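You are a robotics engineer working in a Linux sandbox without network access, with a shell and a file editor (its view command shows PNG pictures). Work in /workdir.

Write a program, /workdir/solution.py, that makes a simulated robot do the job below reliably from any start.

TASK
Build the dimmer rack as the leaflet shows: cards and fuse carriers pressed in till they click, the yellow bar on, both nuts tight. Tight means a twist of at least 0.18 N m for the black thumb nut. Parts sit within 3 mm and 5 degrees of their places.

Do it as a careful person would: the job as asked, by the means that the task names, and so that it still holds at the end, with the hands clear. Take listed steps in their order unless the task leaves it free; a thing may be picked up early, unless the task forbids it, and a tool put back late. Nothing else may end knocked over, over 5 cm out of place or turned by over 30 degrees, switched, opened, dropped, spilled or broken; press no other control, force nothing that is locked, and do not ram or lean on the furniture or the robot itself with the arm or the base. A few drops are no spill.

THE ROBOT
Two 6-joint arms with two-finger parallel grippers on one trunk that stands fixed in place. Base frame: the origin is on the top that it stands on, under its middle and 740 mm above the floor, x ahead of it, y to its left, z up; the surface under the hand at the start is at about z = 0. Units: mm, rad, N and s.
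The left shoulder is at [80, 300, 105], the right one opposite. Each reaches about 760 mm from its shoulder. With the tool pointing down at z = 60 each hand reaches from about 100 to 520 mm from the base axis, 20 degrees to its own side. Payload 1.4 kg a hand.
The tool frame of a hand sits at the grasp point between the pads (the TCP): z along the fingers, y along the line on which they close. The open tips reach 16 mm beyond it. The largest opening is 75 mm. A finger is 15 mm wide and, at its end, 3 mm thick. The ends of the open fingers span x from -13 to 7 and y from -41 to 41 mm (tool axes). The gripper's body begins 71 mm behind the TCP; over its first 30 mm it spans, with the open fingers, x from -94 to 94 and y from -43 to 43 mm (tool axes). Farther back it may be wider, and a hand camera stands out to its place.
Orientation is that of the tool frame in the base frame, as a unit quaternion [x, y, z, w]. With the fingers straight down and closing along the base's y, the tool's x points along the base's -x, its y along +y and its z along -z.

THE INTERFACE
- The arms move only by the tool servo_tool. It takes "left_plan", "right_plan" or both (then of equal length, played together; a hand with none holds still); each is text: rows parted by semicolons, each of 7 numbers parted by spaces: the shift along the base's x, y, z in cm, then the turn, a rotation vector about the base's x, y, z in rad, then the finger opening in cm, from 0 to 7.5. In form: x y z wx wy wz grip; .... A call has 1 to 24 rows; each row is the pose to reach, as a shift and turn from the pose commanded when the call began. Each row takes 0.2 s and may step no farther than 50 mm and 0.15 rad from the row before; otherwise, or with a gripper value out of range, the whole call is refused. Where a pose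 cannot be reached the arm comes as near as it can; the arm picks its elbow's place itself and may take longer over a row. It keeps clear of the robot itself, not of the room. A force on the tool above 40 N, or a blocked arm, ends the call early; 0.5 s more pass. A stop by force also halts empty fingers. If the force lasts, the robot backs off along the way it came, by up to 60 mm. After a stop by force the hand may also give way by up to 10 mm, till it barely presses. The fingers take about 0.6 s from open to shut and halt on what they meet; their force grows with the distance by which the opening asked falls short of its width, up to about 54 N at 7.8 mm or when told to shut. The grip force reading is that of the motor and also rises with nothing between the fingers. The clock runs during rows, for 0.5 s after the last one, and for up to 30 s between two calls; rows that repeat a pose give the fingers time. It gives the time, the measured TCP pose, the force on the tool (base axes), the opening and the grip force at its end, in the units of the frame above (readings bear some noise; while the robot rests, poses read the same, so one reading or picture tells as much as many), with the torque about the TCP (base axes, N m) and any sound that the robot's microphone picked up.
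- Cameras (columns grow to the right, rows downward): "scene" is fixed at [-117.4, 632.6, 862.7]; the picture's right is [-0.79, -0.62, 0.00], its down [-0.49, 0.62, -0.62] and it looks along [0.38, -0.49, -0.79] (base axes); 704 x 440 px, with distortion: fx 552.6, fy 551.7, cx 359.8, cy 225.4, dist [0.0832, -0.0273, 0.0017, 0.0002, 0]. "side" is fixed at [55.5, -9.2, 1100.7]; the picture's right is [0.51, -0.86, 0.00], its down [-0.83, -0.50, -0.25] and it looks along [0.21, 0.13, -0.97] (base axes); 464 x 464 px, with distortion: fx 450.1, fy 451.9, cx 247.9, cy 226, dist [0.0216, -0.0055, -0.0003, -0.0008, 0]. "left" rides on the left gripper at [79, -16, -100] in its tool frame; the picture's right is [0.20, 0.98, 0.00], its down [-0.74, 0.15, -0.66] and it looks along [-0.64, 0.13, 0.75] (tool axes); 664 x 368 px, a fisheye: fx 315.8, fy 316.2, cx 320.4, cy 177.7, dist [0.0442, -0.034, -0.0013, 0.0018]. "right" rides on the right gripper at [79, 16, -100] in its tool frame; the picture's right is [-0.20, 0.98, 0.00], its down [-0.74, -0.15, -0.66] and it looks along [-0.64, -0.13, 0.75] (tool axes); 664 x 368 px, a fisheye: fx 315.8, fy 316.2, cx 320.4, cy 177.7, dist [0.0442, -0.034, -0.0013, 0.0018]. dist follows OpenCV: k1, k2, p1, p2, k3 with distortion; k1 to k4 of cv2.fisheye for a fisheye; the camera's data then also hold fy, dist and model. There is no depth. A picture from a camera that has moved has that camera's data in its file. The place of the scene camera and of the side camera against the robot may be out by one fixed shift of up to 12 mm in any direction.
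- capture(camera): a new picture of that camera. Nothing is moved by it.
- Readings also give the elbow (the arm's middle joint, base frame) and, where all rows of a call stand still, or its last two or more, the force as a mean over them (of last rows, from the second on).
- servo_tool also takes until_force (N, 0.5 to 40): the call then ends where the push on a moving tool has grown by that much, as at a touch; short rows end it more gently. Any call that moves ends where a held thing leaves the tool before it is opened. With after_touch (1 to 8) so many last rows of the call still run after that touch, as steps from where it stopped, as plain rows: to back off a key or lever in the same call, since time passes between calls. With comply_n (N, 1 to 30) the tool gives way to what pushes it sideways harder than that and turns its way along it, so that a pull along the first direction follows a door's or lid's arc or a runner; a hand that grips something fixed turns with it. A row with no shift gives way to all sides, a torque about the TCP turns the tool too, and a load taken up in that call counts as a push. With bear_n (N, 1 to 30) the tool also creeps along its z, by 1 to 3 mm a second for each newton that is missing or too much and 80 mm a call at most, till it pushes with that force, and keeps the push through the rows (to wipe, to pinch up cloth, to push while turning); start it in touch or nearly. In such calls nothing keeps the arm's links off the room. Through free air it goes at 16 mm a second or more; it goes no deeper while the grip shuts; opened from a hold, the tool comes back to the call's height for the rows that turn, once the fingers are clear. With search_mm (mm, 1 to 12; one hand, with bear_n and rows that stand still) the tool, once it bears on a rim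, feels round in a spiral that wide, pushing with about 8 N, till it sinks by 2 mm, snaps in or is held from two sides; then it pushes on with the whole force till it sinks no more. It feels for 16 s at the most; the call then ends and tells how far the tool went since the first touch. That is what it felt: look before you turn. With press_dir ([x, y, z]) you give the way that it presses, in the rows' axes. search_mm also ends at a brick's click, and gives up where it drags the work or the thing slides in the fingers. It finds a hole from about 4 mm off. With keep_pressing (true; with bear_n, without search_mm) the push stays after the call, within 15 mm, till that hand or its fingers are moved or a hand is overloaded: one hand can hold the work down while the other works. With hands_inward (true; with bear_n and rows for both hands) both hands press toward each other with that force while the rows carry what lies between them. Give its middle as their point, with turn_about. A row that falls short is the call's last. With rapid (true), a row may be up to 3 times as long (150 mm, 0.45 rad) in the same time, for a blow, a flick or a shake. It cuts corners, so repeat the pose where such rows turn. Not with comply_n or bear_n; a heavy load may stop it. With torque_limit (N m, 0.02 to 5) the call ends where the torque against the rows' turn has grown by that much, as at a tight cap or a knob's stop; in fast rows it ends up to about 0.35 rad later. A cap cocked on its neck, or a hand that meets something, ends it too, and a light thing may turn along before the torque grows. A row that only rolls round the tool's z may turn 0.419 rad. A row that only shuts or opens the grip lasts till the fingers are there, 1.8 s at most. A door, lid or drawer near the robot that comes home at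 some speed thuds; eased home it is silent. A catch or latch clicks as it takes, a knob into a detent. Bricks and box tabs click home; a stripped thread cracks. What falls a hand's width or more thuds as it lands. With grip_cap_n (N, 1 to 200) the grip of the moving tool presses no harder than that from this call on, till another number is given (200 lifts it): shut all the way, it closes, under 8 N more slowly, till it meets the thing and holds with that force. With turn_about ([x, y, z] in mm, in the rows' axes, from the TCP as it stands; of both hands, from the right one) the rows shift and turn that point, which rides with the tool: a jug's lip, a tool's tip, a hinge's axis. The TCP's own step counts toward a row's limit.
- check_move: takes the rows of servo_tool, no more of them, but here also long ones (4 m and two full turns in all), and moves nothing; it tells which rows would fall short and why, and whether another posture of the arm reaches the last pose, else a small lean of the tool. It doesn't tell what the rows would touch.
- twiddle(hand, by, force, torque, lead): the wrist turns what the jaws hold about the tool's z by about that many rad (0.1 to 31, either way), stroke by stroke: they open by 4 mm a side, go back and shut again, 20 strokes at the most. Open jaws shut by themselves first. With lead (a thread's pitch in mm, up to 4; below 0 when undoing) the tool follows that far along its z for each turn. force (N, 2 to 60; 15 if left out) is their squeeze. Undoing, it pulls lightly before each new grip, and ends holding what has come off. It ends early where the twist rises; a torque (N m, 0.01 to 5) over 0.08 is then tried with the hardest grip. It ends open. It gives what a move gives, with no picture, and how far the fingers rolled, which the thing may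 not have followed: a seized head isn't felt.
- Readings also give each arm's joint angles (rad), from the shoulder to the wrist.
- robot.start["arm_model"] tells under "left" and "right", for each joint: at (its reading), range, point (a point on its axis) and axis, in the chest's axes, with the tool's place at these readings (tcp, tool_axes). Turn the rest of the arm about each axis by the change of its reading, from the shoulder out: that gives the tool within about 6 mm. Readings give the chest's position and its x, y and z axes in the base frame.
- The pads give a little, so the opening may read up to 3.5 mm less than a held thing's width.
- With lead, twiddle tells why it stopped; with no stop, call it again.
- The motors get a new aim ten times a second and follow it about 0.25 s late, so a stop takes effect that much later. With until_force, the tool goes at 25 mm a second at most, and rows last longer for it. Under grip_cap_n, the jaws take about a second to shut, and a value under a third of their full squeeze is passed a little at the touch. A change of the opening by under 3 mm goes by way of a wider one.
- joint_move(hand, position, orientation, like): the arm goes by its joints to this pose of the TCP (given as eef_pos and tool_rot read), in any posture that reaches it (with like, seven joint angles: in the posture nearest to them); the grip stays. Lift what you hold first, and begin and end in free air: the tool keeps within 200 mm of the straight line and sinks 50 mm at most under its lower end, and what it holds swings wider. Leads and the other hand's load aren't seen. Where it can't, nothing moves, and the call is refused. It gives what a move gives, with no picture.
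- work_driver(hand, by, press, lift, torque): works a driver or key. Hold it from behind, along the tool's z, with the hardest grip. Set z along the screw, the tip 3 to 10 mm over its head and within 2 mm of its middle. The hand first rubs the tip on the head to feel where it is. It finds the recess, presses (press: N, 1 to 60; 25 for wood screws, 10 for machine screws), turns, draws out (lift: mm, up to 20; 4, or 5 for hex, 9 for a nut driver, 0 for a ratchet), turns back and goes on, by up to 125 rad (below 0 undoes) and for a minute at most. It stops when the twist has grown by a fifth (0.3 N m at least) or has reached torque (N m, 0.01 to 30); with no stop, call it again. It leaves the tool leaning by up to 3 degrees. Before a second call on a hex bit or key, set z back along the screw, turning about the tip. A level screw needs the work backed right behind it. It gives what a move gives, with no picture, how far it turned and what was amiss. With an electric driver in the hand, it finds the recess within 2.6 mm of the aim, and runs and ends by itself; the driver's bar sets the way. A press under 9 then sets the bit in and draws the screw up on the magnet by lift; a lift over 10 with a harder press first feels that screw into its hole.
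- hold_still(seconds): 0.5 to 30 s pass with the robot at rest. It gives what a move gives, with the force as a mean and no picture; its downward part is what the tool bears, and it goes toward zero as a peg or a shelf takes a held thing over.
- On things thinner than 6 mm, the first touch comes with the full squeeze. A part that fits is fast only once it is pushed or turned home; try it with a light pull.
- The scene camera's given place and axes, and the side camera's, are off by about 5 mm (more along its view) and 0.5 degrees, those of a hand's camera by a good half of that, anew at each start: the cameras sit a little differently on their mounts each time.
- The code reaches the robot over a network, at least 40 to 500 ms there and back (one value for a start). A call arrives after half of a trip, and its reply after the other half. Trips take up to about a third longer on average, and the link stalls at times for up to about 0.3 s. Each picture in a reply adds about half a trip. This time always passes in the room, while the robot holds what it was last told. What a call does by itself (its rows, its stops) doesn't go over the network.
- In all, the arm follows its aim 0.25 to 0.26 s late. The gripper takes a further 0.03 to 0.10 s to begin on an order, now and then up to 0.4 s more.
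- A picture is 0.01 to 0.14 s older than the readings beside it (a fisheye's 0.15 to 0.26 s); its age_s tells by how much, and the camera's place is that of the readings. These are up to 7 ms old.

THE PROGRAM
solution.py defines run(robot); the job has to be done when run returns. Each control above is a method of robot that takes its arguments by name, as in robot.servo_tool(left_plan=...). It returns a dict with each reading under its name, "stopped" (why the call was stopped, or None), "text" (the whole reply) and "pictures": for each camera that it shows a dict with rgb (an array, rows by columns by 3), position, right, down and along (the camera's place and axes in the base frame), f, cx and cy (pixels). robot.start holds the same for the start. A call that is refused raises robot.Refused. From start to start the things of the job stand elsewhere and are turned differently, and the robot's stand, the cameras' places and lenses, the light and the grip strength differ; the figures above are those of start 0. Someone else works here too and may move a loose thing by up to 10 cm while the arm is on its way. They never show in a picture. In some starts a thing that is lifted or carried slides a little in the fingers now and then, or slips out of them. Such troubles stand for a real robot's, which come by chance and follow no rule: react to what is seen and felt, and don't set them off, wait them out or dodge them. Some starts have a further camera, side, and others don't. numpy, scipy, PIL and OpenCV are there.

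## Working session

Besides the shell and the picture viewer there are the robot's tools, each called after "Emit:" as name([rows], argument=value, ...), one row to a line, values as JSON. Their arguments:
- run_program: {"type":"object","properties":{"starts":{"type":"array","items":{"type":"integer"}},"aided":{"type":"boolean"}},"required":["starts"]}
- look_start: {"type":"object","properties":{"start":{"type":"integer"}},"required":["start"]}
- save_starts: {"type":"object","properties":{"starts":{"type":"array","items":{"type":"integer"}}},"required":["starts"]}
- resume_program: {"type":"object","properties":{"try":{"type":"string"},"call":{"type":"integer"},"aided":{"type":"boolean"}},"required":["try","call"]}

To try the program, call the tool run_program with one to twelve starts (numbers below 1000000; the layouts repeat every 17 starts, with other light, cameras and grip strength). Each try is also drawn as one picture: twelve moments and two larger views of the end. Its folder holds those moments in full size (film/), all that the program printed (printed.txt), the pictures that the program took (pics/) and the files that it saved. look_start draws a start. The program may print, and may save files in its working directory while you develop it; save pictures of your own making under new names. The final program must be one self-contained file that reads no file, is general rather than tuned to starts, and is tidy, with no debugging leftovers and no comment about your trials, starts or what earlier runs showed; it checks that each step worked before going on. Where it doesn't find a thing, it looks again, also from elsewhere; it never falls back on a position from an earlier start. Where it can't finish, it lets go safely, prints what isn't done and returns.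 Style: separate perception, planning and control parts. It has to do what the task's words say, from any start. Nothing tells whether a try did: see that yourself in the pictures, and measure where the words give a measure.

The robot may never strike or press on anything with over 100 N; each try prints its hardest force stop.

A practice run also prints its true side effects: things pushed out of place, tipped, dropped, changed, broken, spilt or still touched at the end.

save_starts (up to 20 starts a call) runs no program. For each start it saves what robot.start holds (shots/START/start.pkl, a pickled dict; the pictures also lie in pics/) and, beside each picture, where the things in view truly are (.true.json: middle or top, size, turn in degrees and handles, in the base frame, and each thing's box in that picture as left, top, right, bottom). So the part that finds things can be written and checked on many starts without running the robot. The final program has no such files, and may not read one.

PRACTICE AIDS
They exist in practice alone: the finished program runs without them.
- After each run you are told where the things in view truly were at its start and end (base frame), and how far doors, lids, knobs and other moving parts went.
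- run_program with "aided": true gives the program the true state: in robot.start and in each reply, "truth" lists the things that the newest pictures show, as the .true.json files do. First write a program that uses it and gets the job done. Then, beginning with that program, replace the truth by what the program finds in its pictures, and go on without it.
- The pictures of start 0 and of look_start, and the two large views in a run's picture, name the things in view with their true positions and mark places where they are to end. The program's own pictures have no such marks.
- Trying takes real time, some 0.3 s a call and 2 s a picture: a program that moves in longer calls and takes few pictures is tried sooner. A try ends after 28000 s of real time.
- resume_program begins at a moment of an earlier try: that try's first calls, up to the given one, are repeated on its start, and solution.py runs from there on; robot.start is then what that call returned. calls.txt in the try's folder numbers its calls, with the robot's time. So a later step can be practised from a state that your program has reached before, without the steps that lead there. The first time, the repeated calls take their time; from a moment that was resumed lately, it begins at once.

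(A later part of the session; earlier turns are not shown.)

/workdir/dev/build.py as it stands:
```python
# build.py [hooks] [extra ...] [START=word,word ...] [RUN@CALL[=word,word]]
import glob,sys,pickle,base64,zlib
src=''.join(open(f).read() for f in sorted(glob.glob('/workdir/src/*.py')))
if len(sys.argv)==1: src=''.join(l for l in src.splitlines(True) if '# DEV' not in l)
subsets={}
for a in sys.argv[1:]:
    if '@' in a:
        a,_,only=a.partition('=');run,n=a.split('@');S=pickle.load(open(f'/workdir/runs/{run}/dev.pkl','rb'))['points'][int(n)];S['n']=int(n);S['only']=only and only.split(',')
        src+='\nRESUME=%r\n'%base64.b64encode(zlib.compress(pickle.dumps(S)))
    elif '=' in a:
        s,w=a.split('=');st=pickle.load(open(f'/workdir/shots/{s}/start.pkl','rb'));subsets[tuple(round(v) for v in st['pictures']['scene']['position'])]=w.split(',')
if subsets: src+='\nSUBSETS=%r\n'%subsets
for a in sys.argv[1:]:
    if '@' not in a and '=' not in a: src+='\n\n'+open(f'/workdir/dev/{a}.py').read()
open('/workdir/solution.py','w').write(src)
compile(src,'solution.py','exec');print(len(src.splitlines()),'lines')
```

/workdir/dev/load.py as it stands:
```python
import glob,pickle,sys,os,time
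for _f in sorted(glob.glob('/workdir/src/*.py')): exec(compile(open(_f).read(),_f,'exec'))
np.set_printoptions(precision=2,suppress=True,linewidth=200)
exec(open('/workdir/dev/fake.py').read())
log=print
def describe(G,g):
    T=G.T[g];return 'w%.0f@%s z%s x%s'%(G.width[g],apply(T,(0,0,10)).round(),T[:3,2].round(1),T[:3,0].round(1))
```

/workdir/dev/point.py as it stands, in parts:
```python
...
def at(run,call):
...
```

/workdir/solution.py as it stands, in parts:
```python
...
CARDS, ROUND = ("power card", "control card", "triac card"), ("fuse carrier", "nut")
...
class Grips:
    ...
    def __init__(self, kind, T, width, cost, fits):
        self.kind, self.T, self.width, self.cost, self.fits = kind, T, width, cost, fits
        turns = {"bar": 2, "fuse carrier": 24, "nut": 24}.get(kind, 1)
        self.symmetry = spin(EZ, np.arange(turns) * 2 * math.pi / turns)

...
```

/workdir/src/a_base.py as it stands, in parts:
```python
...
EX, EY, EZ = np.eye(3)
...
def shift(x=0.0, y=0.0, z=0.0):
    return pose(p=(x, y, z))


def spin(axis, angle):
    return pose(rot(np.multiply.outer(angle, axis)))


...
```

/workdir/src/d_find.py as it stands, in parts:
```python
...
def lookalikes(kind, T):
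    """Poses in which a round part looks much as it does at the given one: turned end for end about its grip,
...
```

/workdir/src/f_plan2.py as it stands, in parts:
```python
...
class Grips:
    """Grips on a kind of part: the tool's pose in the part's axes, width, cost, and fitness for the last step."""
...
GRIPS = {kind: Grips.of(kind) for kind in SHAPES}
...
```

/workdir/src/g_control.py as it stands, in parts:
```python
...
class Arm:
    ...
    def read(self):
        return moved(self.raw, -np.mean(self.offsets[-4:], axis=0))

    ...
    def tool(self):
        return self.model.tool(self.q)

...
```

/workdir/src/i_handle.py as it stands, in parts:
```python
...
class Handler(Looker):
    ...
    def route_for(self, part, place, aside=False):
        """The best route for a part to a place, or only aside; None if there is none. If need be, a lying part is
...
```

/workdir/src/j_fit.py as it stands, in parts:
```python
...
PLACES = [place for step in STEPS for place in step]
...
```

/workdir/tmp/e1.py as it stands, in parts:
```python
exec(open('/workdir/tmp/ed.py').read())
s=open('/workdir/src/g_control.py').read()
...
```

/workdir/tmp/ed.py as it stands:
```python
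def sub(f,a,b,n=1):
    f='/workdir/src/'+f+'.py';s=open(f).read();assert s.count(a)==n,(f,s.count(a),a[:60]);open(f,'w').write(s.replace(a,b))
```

```bash
cd /workdir && sed -n 300,312p src/f_plan2.py | cut -c1-170; grep -n "def route_for" -A32 src/*.py | cut -d- -f3- | cut -c1-160; grep -n "class Part" -A22 src/e_scene.py | cut -c1-160; grep -n "symmetry" src/*.py | cut -c1-140; cat dev/point.py | head -40; grep -h "route bar" runs/022_*/dev.txt | cut -c1-170
```

```text
            lays = {hand: Choices(models[hand], grips, stations, costs[hand], obstacles, worth) for hand in HANDS}
            routes += direct("lay", lays, LAY_COST + drop / 4)
            if good(DEAD_END):
                break
        else:
            routes += passed(lays, LAY_COST + HANDOVER_COST)
    return min(routes, key=lambda route: route.cost, default=None)


def plan_touch(models, part, slides, slide_costs, obstacles):
    """The best way to set a hand's shut fingertips on top of a part and to make one of some slides with it:
    the hand, its tool's pose and the slide. None if there is no way."""
    above = apply(part.T, part.body.middle) + 200 * EZ
src/i_handle.py:25:    def route_for(self, part, place, aside=False):
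        """The best route for a part to a place, or only aside; None if there is none. If need be, a lying part is
        taken up with little room, and a held one is let go a little above the bench."""
        scene, arm, grips = self.scene, self.scene.holder(part), GRIPS[part.kind].shunning(part.bad_grips)
        obstacles, routes, picks = scene.things([part]), [], None
        if arm:
            grips = grips.plus(inv(arm.hold), *arm.held_by)
            starts = {hand: np.full(len(grips.T), np.inf) for hand in HANDS}
            starts[arm.hand][-1] = 0.0
        for leeway, drop in ((None, 0), (None, 3), (None, 10)) if arm else ((ROOMY, 0), (CRAMPED, 0)):
            if leeway:
                picks = Picks(scene.models, part, obstacles, leeway)
                starts = {hand: picks.costs[hand] + (leeway is CRAMPED) for hand in HANDS}
            route = plan_route(scene.models, grips, starts, place, obstacles, self.rng, aside, drop)
            if route:
                route.part, route.place, route.picks = part, place, picks
                routes.append(route)
                if route.cost < DEAD_END:
                    break
        return min(routes, key=lambda route: route.cost, default=None)

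    def recheck(self, arm, part):
        """Makes sure with a hand's camera that a part and its neighbours are about where they are thought to be."""
        scene = self.scene
        before, planned, view = scene.pose_of(part), scene.middle_of(part), scene.look(arm.hand)
        mm, rad, limit = (3.0, 0.04, 10.0) if scene.holder(part) else (1.0, 0.02, 6.0)
        if (not scene.locate(part, [view], mm, rad) or np.linalg.norm(scene.middle_of(part) - planned) > limit
                or gap_between(before, scene.pose_of(part))[1] > 0.3):
            raise Trouble("the %s isn't where it was" % part.kind, planned)
        for other in [] if scene.holder(part) else scene.strays(view, planned):
            if other is not part and not scene.locate(other, [view], 3.0, 0.1):
                raise Trouble("the %s isn't where it was" % other.kind, scene.middle_of(other))

18:class Part:
19-    """A part, its pose, how firmly that is known (as an information matrix), and how far it has got."""
20-
21-    def __init__(self, kind, T, information):
22-        self.kind, self.body, self.T, self.information = kind, SHAPES[kind], T, information
23-        self.place, self.bad_grips, self.drags = None, [], 0
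24-        self.unsure = self.clicked = self.fast = self.stuck = self.set_aside = False
25-
26-
27-class Scene:
28-    """The arms, the parts found so far, and room that is kept clear because it hasn't been seen yet."""
29-
30-    def __init__(self, robot):
31-        self.rng, self.arms, self.parts = np.random.default_rng(0), {}, []
32-        self.models = {hand: ArmModel(hand, shift(*-np.array(BOARD_GUESS))) for hand in HANDS}
33-        for hand in HANDS:
34-            self.arms[hand] = Arm(robot, hand, self.models[hand], self.arms)
35-        self.lens = {hand: Lens(robot.start["pictures"][hand]) for hand in HANDS}
36-        self.white, self.leaflet, self.unseen, self.masks = {}, [], [], {}
37-
38-    def holder(self, part):
39-        return next((arm for arm in self.arms.values() if arm.load is part), None)
40-
src/f_plan2.py:58:        self.symmetry = spin(EZ, np.arange(turns) * 2 * math.pi / turns)
src/f_plan2.py:98:            distance, angle = gap_between(self.symmetry[:, None] @ self.T, T)
src/f_plan2.py:132:        tools = poses[:, None, None] @ grips.symmetry[:: 1 if len(poses) == 1 else 3][:, None] @ grips.T[usable]
src/f_plan2.py:199:    symmetry, pairs = grips.symmetry[::3] if grips.kind in ROUND else grips.symmetry, []
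src/f_plan2.py:202:        relative = (inv(grips.T[give]) @ symmetry[:, None] @ grips.T[takes]).reshape(-1, 4, 4)
src/f_plan2.py:203:        takes, room = np.tile(takes, len(symmetry)), np.full(len(relative), 25.0)
exec(open('/workdir/dev/replay.py').read())
def checkpoint(*a): pass
def true_near(*a): return ''
def at(run,call):
    D=pickle.load(open(f'/workdir/runs/{run}/dev.pkl','rb'));n=max(k for k in D['points'] if k<=call);S=D['points'][n]
    job=Job(Fake(0));sc=job.scene
    for h,m in sc.models.items():
        d=S['models'][h];m.stand=d['stand'];m.sightings=list(d['sightings']);m.finger_sighting=d['finger_sighting'];m.adopt(d['x'])
    sc.leaflet=[(LEAFLET,T) for T in S['leaflet']];sc.white=S['white'];sc.parts=[];sc.rng.bit_generator.state=S['rng']
    for d in S['parts']:
        p=Part(d['kind'],d['T'],d['information']);vars(p).update(d);p.place=next((q for q in PLACES if q.name==d['place']),None);sc.parts.append(p)
    for h,a in sc.arms.items():
        vars(a).update(S['arms'][h]);a.load=None if a.load is None else sc.parts[a.load];a.robot.T[h]=a.aim
    return job,sc,D
def nearest(sc,p): return min(sc.parts,key=lambda q:np.linalg.norm(sc.middle_of(q)[:2]-p[:2]))
def truth_parts(D,call,sc):
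    t=[c[2]['truth'] for c in D['calls'][:call] if c[2].get('truth')][-1];B=sc.models['left'].stand
    return [(x['name'],apply(B,np.array(x['centre'])).round(),x['yaw'],x['tilt']) for x in t]
[1603 c430 v120 cpu93]   route bar [-120.25  252.49   23.31] pick left fit the bar cost 1.2 w14@[0. 1. 9.] z[ 0.  -0.2 -1. ] x[ 0.   1.  -0.2] False [-68.     2.43 121.29
[1636 c440 v122 cpu95]   route bar [-122.16  253.44   58.77] held left fit the bar cost 0.9 w14@[ 1. -1.  8.] z[ 0.   0.2 -1. ] x[-0.  -1.  -0.2] False [-68.54   2.6  120
[1692 c445 v133 cpu86]   route bar [-120.01  251.82   23.3 ] pick left fit the bar cost 1.2 w14@[0. 1. 9.] z[ 0.  -0.3 -0.9] x[ 0.   0.9 -0.3] False [-68.     4.79 120.66
[1718 c454 v135 cpu86]   route bar [-121.45  251.33   58.95] held left fit the bar cost 0.7 w14@[ 0. -1.  9.] z[-0.   0.3 -0.9] x[ 0.  -0.9 -0.3] False [-68.07   4.22 121
[1708 c446 v127 cpu114]   route bar [-120.1   252.61   23.05] pick left fit the bar cost 1.2 w14@[0. 1. 9.] z[ 0.  -0.3 -0.9] x[ 0.   0.9 -0.3] False [-68.     4.79 120.6
[1730 c454 v129 cpu114]   route bar [-122.74  251.38   58.7 ] held left fit the bar cost 0.8 w14@[-0.  2.  8.] z[ 0.  -0.3 -0.9] x[-0.   0.9 -0.3] False [-68.16   5.36 12
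[1562 c422 v121 cpu93]   route bar [-120.19  252.3    23.43] pick left fit the bar cost 1.4 w14@[0. 1. 9.] z[ 0.  -0.2 -1. ] x[ 0.   1.  -0.2] False [-68.     2.43 121.29
[1593 c432 v123 cpu95]   route bar [-121.14  251.91   62.36] held left fit the bar cost 1.4 w14@[-0.  0.  7.] z[ 0.  -0.2 -1. ] x[ 0.   1.  -0.2] False [-68.29   2.72 118
[1602 c391 v111 cpu114]   route bar [-120.12  252.26   23.24] pick left fit the bar cost 1.2 w14@[0. 1. 9.] z[ 0.  -0.3 -0.9] x[ 0.   0.9 -0.3] False [-68.     4.79 120.6
[1626 c403 v113 cpu114]   route bar [-120.92  252.7    59.42] held left fit the bar cost 0.8 w14@[ 0. -2.  8.] z[-0.   0.3 -0.9] x[ 0.  -0.9 -0.3] False [-68.02   5.27 12
[2066 c493 v147 cpu199]   route bar [-119.85  252.41   23.21] pick right fit the bar cost 1.3 w14@[0. 1. 9.] z[ 0.  -0.3 -0.9] x[ 0.   0.9 -0.3] False [-68.    -4.79 120.
[2095 c507 v149 cpu200]   route bar [-121.07  249.15   56.82] held right fit the bar cost 1.0 w14@[-0. -1.  8.] z[ 0.   0.3 -0.9] x[-0.  -0.9 -0.3] False [-68.22  -4.88 1
[1698 c446 v121 cpu130]   route bar [-120.12  251.56   23.19] pick right fit the bar cost 1.3 w14@[0. 1. 9.] z[ 0.  -0.3 -0.9] x[ 0.   0.9 -0.3] False [-68.    -4.79 120.
[1731 c456 v123 cpu131]   route bar [-121.53  249.13   52.01] held right fit the bar cost 0.9 w14@[0. 1. 9.] z[-0.  -0.3 -0.9] x[-0.   0.9 -0.3] False [-68.19  -4.68 120.
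[1782 c466 v127 cpu79]   route bar [-120.1   252.17   23.06] pick left fit the bar cost 1.2 w14@[0. 1. 9.] z[ 0.  -0.3 -0.9] x[ 0.   0.9 -0.3] False [-68.     4.79 120.66
[1819 c480 v129 cpu79]   route bar [-121.03  252.97   60.46] held left fit the bar cost 0.8 w14@[0. 2. 9.] z[ 0.  -0.3 -0.9] x[-0.   0.9 -0.3] False [-67.86   5.73 120.55
[1891 c424 v120 cpu300]   route bar [-119.98  251.88   23.42] pick right fit the bar cost 1.1 w14@[0. 1. 9.] z[ 0.  -0.3 -0.9] x[ 0.   0.9 -0.3] False [-68.    -4.79 120.
[1917 c435 v122 cpu300]   route bar [-119.75  250.16   60.41] held right fit the bar cost 0.6 w14@[-0.  1. 10.] z[-0.  -0.3 -0.9] x[ 0.   0.9 -0.3] False [-68.08  -4.76 1
[1549 c403 v118 cpu80]   route bar [-114.08  252.54   23.14] pick left fit the bar cost 1.2 w14@[0. 1. 9.] z[ 0.  -0.3 -0.9] x[ 0.   0.9 -0.3] False [-68.     4.79 120.66
[1574 c417 v120 cpu81]   route bar [-115.71  253.32   59.83] held left fit the bar cost 0.7 w14@[-0. -1.  9.] z[-0.   0.3 -0.9] x[ 0.  -0.9 -0.3] False [-67.71   4.81 120
[1742 c442 v122 cpu116]   route bar [-119.84  252.05   22.7 ] pick left fit the bar cost 1.2 w14@[0. 1. 9.] z[ 0.  -0.3 -0.9] x[ 0.   0.9 -0.3] False [-68.     4.79 120.6
[1770 c453 v124 cpu116]   route bar [-123.08  252.47   59.1 ] held left fit the bar cost 0.7 w14@[0. 1. 9.] z[ 0.  -0.4 -0.9] x[ 0.   0.9 -0.4] False [-67.82   4.54 120.9
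[1451 c412 v124 cpu75]   route bar [-119.94  252.18   23.56] pick left fit the bar cost 1.3 w14@[0. 1. 9.] z[ 0.  -0.3 -0.9] x[ 0.   0.9 -0.3] False [-68.     4.79 120.66
[1478 c423 v126 cpu77]   route bar [-123.31  252.35   57.58] held left fit the bar cost 0.8 w14@[-0.  1.  9.] z[-0.  -0.3 -0.9] x[-0.   0.9 -0.3] False [-68.37   4.45 120
```

```bash
cd /workdir && grep -n "Part(" src/*.py | cut -c1-170; cat > tmp/barflip.py <<'E'
exec(open('/workdir/dev/point.py').read())
for run,call in (('022_start34',430),('022_start39',422),('022_start50',412),('022_start45',493),('022_start40',391)):
    job,sc,D=at(run,call)
    bar=next(p for p in sc.parts if p.kind=='bar');place=next(p for p in PLACES if p.kind=='bar')
    if bar.T[0,0]<0: bar.T=bar.T@spin(EZ,math.pi)
    out=[]
    for n in (2,1):
        old=Grips.__init__
        def init(self,*a,n=n,old=old):
            old(self,*a)
            if self.kind=='bar': self.symmetry=self.symmetry[:1] if n==1 else self.symmetry
        Grips.__init__=init
        r=job.route_for(bar,place);Grips.__init__=old
        out.append((r.hand,r.action,round(r.cost,2),r.tool[:3,0].round(1),r.tool[:3,2].round(1)))
    print(run,sc.models['left'].stand[:3,3].round(),out)
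E
python3 tmp/barflip.py 2>&1 | tail -8 | cut -c1-260
```

```text
src/e_scene.py:129:            self.parts.append(Part(guess.kind, guess.T, guess.information))
022_start34 [-381. -100.    0.] [('left', 'fit', np.float64(1.22), array([ 0. ,  1. , -0.2]), array([ 0. , -0.2, -1. ])), ('left', 'fit', np.float64(1.53), array([ 0. ,  1. , -0.2]), array([ 0. , -0.2, -1. ]))]
022_start39 [-375. -118.    0.] [('left', 'fit', np.float64(1.37), array([ 0. ,  1. , -0.2]), array([ 0. , -0.2, -1. ])), ('left', 'fit', np.float64(1.65), array([ 0. ,  1. , -0.2]), array([ 0. , -0.2, -1. ]))]
022_start50 [-367.  -67.    0.] [('left', 'fit', np.float64(1.34), array([ 0. ,  0.9, -0.3]), array([ 0. , -0.3, -0.9])), ('left', 'fit', np.float64(1.36), array([ 0. ,  1. , -0.2]), array([ 0. , -0.2, -1. ]))]
022_start45 [-372.  185.    0.] [('right', 'fit', np.float64(2.22), array([-0. , -0.9, -0.3]), array([ 0. ,  0.3, -0.9])), ('right', 'fit', np.float64(2.22), array([ 0. , -0.9, -0.3]), array([ 0. ,  0.3, -0.9]))]
022_start40 [-379.  -22.    0.] [('left', 'fit', np.float64(1.22), array([ 0. ,  0.9, -0.3]), array([ 0. , -0.3, -0.9])), ('left', 'fit', np.float64(1.22), array([ 0. ,  0.9, -0.3]), array([ 0. , -0.3, -0.9]))]
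```

```bash
cd /workdir && sed -n 60,175p src/e_scene.py | cut -c1-150; grep -n "def lookalikes" -A22 src/*.py | cut -c1-170
```

```text
    def obstacles(self, hand, without=()):
        other = self.arms[other_hand(hand)]
        return (self.things(list(without) + [self.arms[hand].load]) + self.unseen
                + other.model.things(other.q, other.gap))

    def missing(self):
        return {kind: count - sum(part.kind == kind for part in self.parts) for kind, count in KIT.items()}

    def free_cells(self, hand, gap):
        """How far each cell of a camera's picture is from its border and from its own gripper (0 to 1)."""
        key = (hand, round(gap / 3))
        if key not in self.masks:
            lens, mount = self.lens[hand], self.models[hand].mount
            depth = cast(gripper_things(ORIGIN, gap), mount[:3, 3], lens.cell_rays.reshape(-1, 3) @ mount[:3, :3].T)[0]
            room = ndimage.distance_transform_edt(np.isinf(depth).reshape(lens.cell_used.shape) & lens.cell_used)
            self.masks[key] = np.clip((room - 3) / 16, 0, 1)
        return self.masks[key]

    def snap(self, hand):
        """A new view, placed by the arm's model alone."""
        rgb = np.array(self.arms[hand].picture()["rgb"], np.uint8)
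        view = View(rgb, self.lens[hand], hand, {h: (arm.q, arm.gap) for h, arm in self.arms.items()})
        view.white = self.white.get(hand)
        place_view(view, self.models)
        return view

    def look(self, hand):
        """A new view, checked against the fixture; the arm's model learns from it."""
        view, model = self.snap(hand), self.models[hand]
        share = sight_fixture(view, self.loose(), (8, 5, 3, 2) if len(model.sightings) < 8 else (5, 3, 2))
        if view.sighting:
            log('      look', hand, 'share %.2f' % share, 'off', six(inv(view.camera) @ view.sighting[0]) * [1, 1, 1, 57, 57, 57])  # DEV
            model.sightings.append(sighting_row(view))
            model.refit()
            place_view(view, self.models)
        return view

    def calibrate(self, views):
        """Finds the fixture and first models of the arms from a few views. Tells whether it has."""
        def set_white():
            for hand in HANDS:
                self.white[hand] = board_white([v for v in views if v.hand == hand])
            for view in views:
                view.white = self.white[view.hand]

        set_white()
        search_fixture(views, self.models, self.rng)
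        for reaches in ((14, 9, 5, 3), (6, 4, 3, 2)):
            for view in views:
                view.sighting = None
                place_view(view, self.models)
            set_white()
            shares = [sight_fixture(view, [], reaches) for view in views]
            for hand, model in self.models.items():
                model.sightings = [sighting_row(v) for v in views if v.hand == hand and v.sighting]
                if model.sightings:
                    model.refit()
        for view in views:
            place_view(view, self.models)
        return np.median(shares) > 0.4 and min(len(model.sightings) for model in self.models.values()) >= 2

    def find_missing(self, views, low=BENCH_LOW, high=BENCH_HIGH):
        """Adds the missing parts that the views show within a box."""
        for view in views:
            place_view(view, self.models)
        clues = [Evidence(view, FLOOR) for view in views]
        self.leaflet = self.leaflet or [(LEAFLET, find_leaflet(clues, self.rng))]
        for guess in find_parts(clues, self.missing(), self.loose(), np.maximum(low, BENCH_LOW),
                                np.minimum(high, BENCH_HIGH), self.rng):
            self.parts.append(Part(guess.kind, guess.T, guess.information))
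            log('   found', guess.kind, self.middle_of(self.parts[-1]), 'tilt %.0f gain %.2f share %.2f' % (np.degrees(np.arccos(guess.T[2, 2])), gues

    def rivals(self, part, clues, others, mm):
        """Guesses for a part that has been moved a little, or has slid in the hand."""
        T, middle, arm = self.pose_of(part), part.body.middle, self.holder(part)
        if arm:
            poses = slid_poses(part.kind, T, arm.tool @ shift(z=PAD_Z), max(mm, 0.7), clues, self.rng)
            return [Guess(part.kind, P, clues, others, loosened(hold_information(inv(arm.tool) @ P, 3.0, 0.1),
                                                                spring_at(middle, mm, 0.01))) for P in poses]
        steps = np.r_[np.zeros((1, 6)), self.rng.normal(0, 1, (200, 6)) * np.repeat([4, 0.15], 3)]
        poses = search_poses(part.kind, T @ shift(*middle) @ small(steps) @ shift(*-middle), clues, self.rng)
        return [Guess(part.kind, P, clues, others, rest=T if gap_between(P, T)[1] < 0.3 else P) for P in poses]

    def locate(self, part, views, mm=0.7, rad=0.012):
        """Measures a part anew; it is thought to have stayed put within so much.
        Gives False if the views should show it and don't."""
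        T, others, middle, arm = self.pose_of(part), self.loose([part]), part.body.middle, self.holder(part)
        clues = [Evidence(view, FLOOR + others) for view in views]
        if support(part.kind, T[None], clues)[1, 0] < 30:
            log('      hidden', part.kind)  # DEV
            return True
        first = Guess(part.kind, T, clues, others, loosened(part.information, spring_at(middle, mm, rad)),
                      reaches=(9, 6, 4, 2.5, 2)[mm < 2.5:])
        log('      locate', part.kind, 'gain %.2f share %.2f cells %d' % (first.gain, first.share, first.cells), 'by', about(middle) @ six(inv(T) @ fi
        rivals = [] if first.sound and first.share > 0.7 else self.rivals(part, clues, others, mm)
        if part.kind in ROUND and not arm:
            poses = lookalikes(part.kind, first.T)[:1 if first.share > 0.8 else None]
            rivals += [Guess(part.kind, P, clues, others) for P in poses]
        guess = max([first] + [rival for rival in rivals if rival.sound or rival.T[:3, 2] @ T[:3, 2] > 0.95],
                    key=lambda guess: guess.merit + 0.2 * abs(guess.merit) * (guess is first))
        guess is first or log('      again ', part.kind, 'gain %.2f share %.2f cells %d' % (guess.gain, guess.share, guess.cells), 'by', about(middle)
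        part.unsure = not guess.likely
        if part.unsure:
            return False
        if part.kind in ROUND:
            guess.T = pose(frame(guess.T[:3, 2], T[:3, 1]), guess.T[:3, 3])
        part.T, part.information = guess.T, guess.information
        if arm:
            arm.hold = inv(arm.tool) @ guess.T
        return True

    def strays(self, view, point):
        """The parts lying near a point that a view doesn't show as it should."""
        near = [part for part in self.lying() if np.linalg.norm(self.middle_of(part) - point) < 130]
        weighed = [support(part.kind, part.T[None], [Evidence(view, FLOOR + self.loose([part]))])[:, 0]
                   for part in near]
src/d_find.py:131:def lookalikes(kind, T):
src/d_find.py-132-    """Poses in which a round part looks much as it does at the given one: turned end for end about its grip,
src/d_find.py-133-    and resting there on either end or on its side."""
src/d_find.py-134-    mark = np.array(MARKS[kind][1], float)
src/d_find.py-135-    sideways = axis_turn(2, np.arange(12) * math.pi / 6) @ axis_turn(0, math.pi / 2)
src/d_find.py-136-    resting = pose(np.r_[axis_turn(0, np.array([0, math.pi])), sideways], apply(T, mark)) @ shift(*-mark)
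src/d_find.py-137-    resting = moved(resting, -np.outer(above_floor(apply(resting, SHAPES[kind].corners)).min(axis=1), EZ))
src/d_find.py-138-    return np.r_[[T @ shift(*mark) @ spin(EX, math.pi) @ shift(*-mark)], resting]
src/d_find.py-139-
src/d_find.py-140-
src/d_find.py-141-def guesses_at(kind, seed, clues, others, rng):
src/d_find.py-142-    if not clues:
src/d_find.py-143-        return []
src/d_find.py-144-    poses = search_poses(kind, starts_at(kind, seed, rng), clues, rng)
src/d_find.py-145-    if kind in ROUND:
src/d_find.py-146-        poses = np.r_[poses, lookalikes(kind, poses[0])[:None if kind == "nut" else 2]]
src/d_find.py-147-    return [Guess(kind, T, clues, others) for T in poses]
src/d_find.py-148-
src/d_find.py-149-
src/d_find.py-150-class Guess:
src/d_find.py-151-    """A part as some views suggest it: fitted to their edges, and rated by these and by their colours."""
src/d_find.py-152-
src/d_find.py-153-    def __init__(self, kind, T, clues, others, spring=None, rest=None, reaches=(6, 4, 2.5, 2)):
```

```bash
cd /workdir && mkdir -p dev/old && cp -r src dev/old/src_024 && cp solution.py dev/old/solution_024.py && python3 - <<'E'
exec(open('/workdir/tmp/ed.py').read())
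sub('f_plan2','''turns = {"bar": 2, "fuse carrier": 24, "nut": 24}.get(kind, 1)''','''turns = 24 if kind in ROUND else 1''')
sub('d_find','''        poses = np.r_[poses, lookalikes(kind, poses[0])[:None if kind == "nut" else 2]]
''','''        poses = np.r_[poses, lookalikes(kind, poses[0])[:None if kind == "nut" else 2]]
    if kind == "bar":
        # Its ends are alike: it is read the way round that needs the least turn to its place.
        poses = poses @ spin(EZ, math.pi * (poses[:, 1, 1] < 0))
''')
E
grep -n "def search_poses" -A22 src/d_find.py | cut -c1-150; grep -n "def spin" -A4 src/a_base.py; grep -n "def starts_at" -A22 src/d_find.py | cut -c1-150; sed -n '/^def find_parts/,/^def /p' src/d_find.py | cut -c1-150; cat dev/dry.py | head -30 | cut -c1-160
```

```text
92:def search_poses(kind, starts, clues, rng, resting=True):
93-    """A few unlike poses, near those given, that explain the views well."""
94-    body, mark = SHAPES[kind], np.array(MARKS[kind][1], float)
95-    probes, size = body.corners[ConvexHull(body.corners).vertices], np.ptp(body.corners, axis=0)
96-
97-    def score(poses, fine=0):
98-        height = above_floor(apply(poses, probes)).min(axis=1) * resting
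99-        gain, cells = support(kind, poses, clues, fine)
100-        return gain - cells * (0.1 * np.maximum(-height - 1.5, 0) + 0.05 * np.clip(height - 1.5, 0, 3))
101-
102-    def vary(poses, steps):
103-        pivot = mark + rng.uniform(0, 1.3) * (body.middle - mark)
104-        return poses @ shift(*pivot) @ small(steps) @ shift(*-pivot)
105-
106-    spread = np.r_[2.5 + 0.04 * size, np.minimum(20 / np.maximum(np.roll(size, 1), np.roll(size, 2)), 0.3)]
107-    poses = unlike(kind, evolve(score, starts, vary, spread, [(40, 10, 1.0)], rng)[0], 14)
108-    poses = evolve(score, poses, vary, spread, [(14, 16, 0.9), (10, 20, 0.7), (7, 24, 0.6), (7, 24, 0.4)], rng)[0]
109-    return evolve(lambda poses: score(poses, 1), unlike(kind, poses, 3), vary, spread,
110-                  [(3, 16, 0.4), (3, 16, 0.3), (3, 16, 0.2), (2, 20, 0.15)], rng)[0]
111-
112-
113-def slid_poses(kind, T, pads, across, clues, rng):
114-    """A few unlike poses into which a held part may have slid or turned between the pads, and that explain
48:def spin(axis, angle):
49-    return pose(rot(np.multiply.outer(angle, axis)))
50-
51-
52-def inv(T):
70:def starts_at(kind, seed, rng):
71-    """All ways in which a part might lie with its mark at a place."""
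72-    mark = np.array(MARKS[kind][1], float)
73-    if kind == "bar":
74-        turns = axis_turn(2, np.arange(60) * math.pi / 60)[:, None] @ axis_turn(1, np.arange(2) * math.pi / 2)
75-        return (pose(turns.reshape(-1, 1, 3, 3), seed)
76-                @ pose(p=np.outer(np.arange(-100, 101, 25), EY) - mark)).reshape(-1, 4, 4)
77-    turns = Rotation.random(1500 if kind in CARDS else 150, rng).as_matrix()
78-    poses = pose(np.r_[turns, axis_turn(2, np.arange(12) * math.pi / 6)], seed) @ shift(*-mark)
79-    return poses[np.argsort(abs(above_floor(apply(poses, SHAPES[kind].corners)).min(axis=1) - 2))[:700]]
80-
81-
82-def unlike(kind, poses, count):
83-    """The first few poses that differ clearly from all before them."""
84-    axes = poses[:, :3, 2:3] if kind in ROUND else poses[:, :3, :3]
85-    kept = []
86-    for k in range(len(poses)):
87-        if len(kept) < count and all((axes[k] * axes[j]).sum(axis=0).min() < 0.93 for j in kept):
88-            kept.append(k)
89-    return poses[kept]
90-
91-
92-def search_poses(kind, starts, clues, rng, resting=True):
def find_parts(clues, wanted, known, low, high, rng):
    """Finds as many parts of each kind as are wanted within a box, the plainest first."""
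    found, wanted, others = [], dict(wanted), list(known)
    for clue in clues:
        clue.explain(known)
    for kinds in (CARDS + ("bar",), ("fuse carrier", "nut")):
        tried = []
        for _ in range(3):
            guesses = []
            for colour in sorted({MARKS[kind][0] for kind in kinds if wanted.get(kind)}):
                rivals = [kind for kind in kinds if MARKS[kind][0] == colour]
                top = np.minimum(high, (high[0], high[1], 70 if colour == BLACK else 130))
                count = sum(wanted.get(kind, 0) for kind in rivals) + 2
                for seed in seeds(clues, colour, low, top, tried if colour == BLACK else [])[:count]:
                    tried.append(seed)
                    guesses += [guess for kind in rivals
                                for guess in guesses_at(kind, seed, shown_best(clues, seed, 7), others, rng)]
            DEBUG.append([(g.kind, apply(g.T, g.body.middle).round(), round(np.degrees(np.arccos(g.T[2, 2]))), round(g.gain, 2), round(g.share, 2), ro
            while guesses:
                best = max(guesses, key=lambda guess: guess.merit * guess.sound)
                guesses = [guess for guess in guesses if guess is not best and guess.sound]
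                if best.sound and wanted.get(best.kind):
                    found.append(best)
                    wanted[best.kind] -= 1
                    others.append((best.body, best.T))
                    for clue in clues:
                        clue.explain(others)
                    for guess in guesses:
                        guess.weigh()
            if not any(wanted.get(kind) for kind in kinds):
                break
    return found
DEBUG = []  # DEV
# dry.py RUN [noclick]: plays the job from the first checkpoint with a robot that only follows its rows
exec(open('/workdir/dev/point.py').read());import traceback,types
def log(*a):
    if any(w in str(a[0]) for w in('route','TROUBLE','drag','confirm')): print(*a)
D=pickle.load(open(f'/workdir/runs/{sys.argv[1]}/dev.pkl','rb'));job,sc,D=at(sys.argv[1],min(D['points']))
Scene.look=lambda s,h:types.SimpleNamespace(hand=h,sighting=True)
Scene.locate=lambda *a:True;Scene.strays=lambda *a:[];Looker.note=lambda *a:None
W={};_take=Handler.take
def take(s,arm,part,tool,grips,grip,*a): W[arm.hand]=grips.width[grip]-.5;_take(s,arm,part,tool,grips,grip,*a)
Handler.take=take
_stroke=Fitter.stroke
def stroke(s,arm,*a): W[arm.hand]=25;r=_stroke(s,arm,*a);return r[0],r[1],True
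Fitter.stroke=stroke
_t=Arm.take
def t(s,r): _t(s,r);s.gap=max(s.gap,W.get(s.hand,0))
Arm.take=t
_p=Arm.push
def p(s,f): s.clicks+=f>=12 and(len(sys.argv)<3 or not s.load);s.aim=s.read;return False
Arm.push=p;Fitter.tighten=lambda *a:True
_c=Fitter.confirm
def c(s,part,place,T,v): return _c(s,part,place,place.T if part.kind=='nut' and part.place else T,v)
Fitter.confirm=c
for step in STEPS:
    if not job.finish(step): break
job.wind_up();print(time.process_time())
```

```bash
cd /workdir && python3 dev/build.py hooks && python3 - <<'E'
exec(open('/workdir/dev/replay.py').read())
P=spin(EZ,np.array([0.1,2.9,-3.0,1.4]))@shift(1,2,3)
Q=P@spin(EZ,math.pi*(P[:,1,1]<0))
print(Q[:,1,1].round(2),abs(Q[:,:3,3]-P[:,:3,3]).max(),len(GRIPS['bar'].symmetry),len(GRIPS['nut'].symmetry),len(GRIPS['triac card'].symmetry),len(GRIPS['bar'].T))
E
```

```text
2716 lines
[1.   0.97 0.99 0.17] 0.0 1 24 1 206
```

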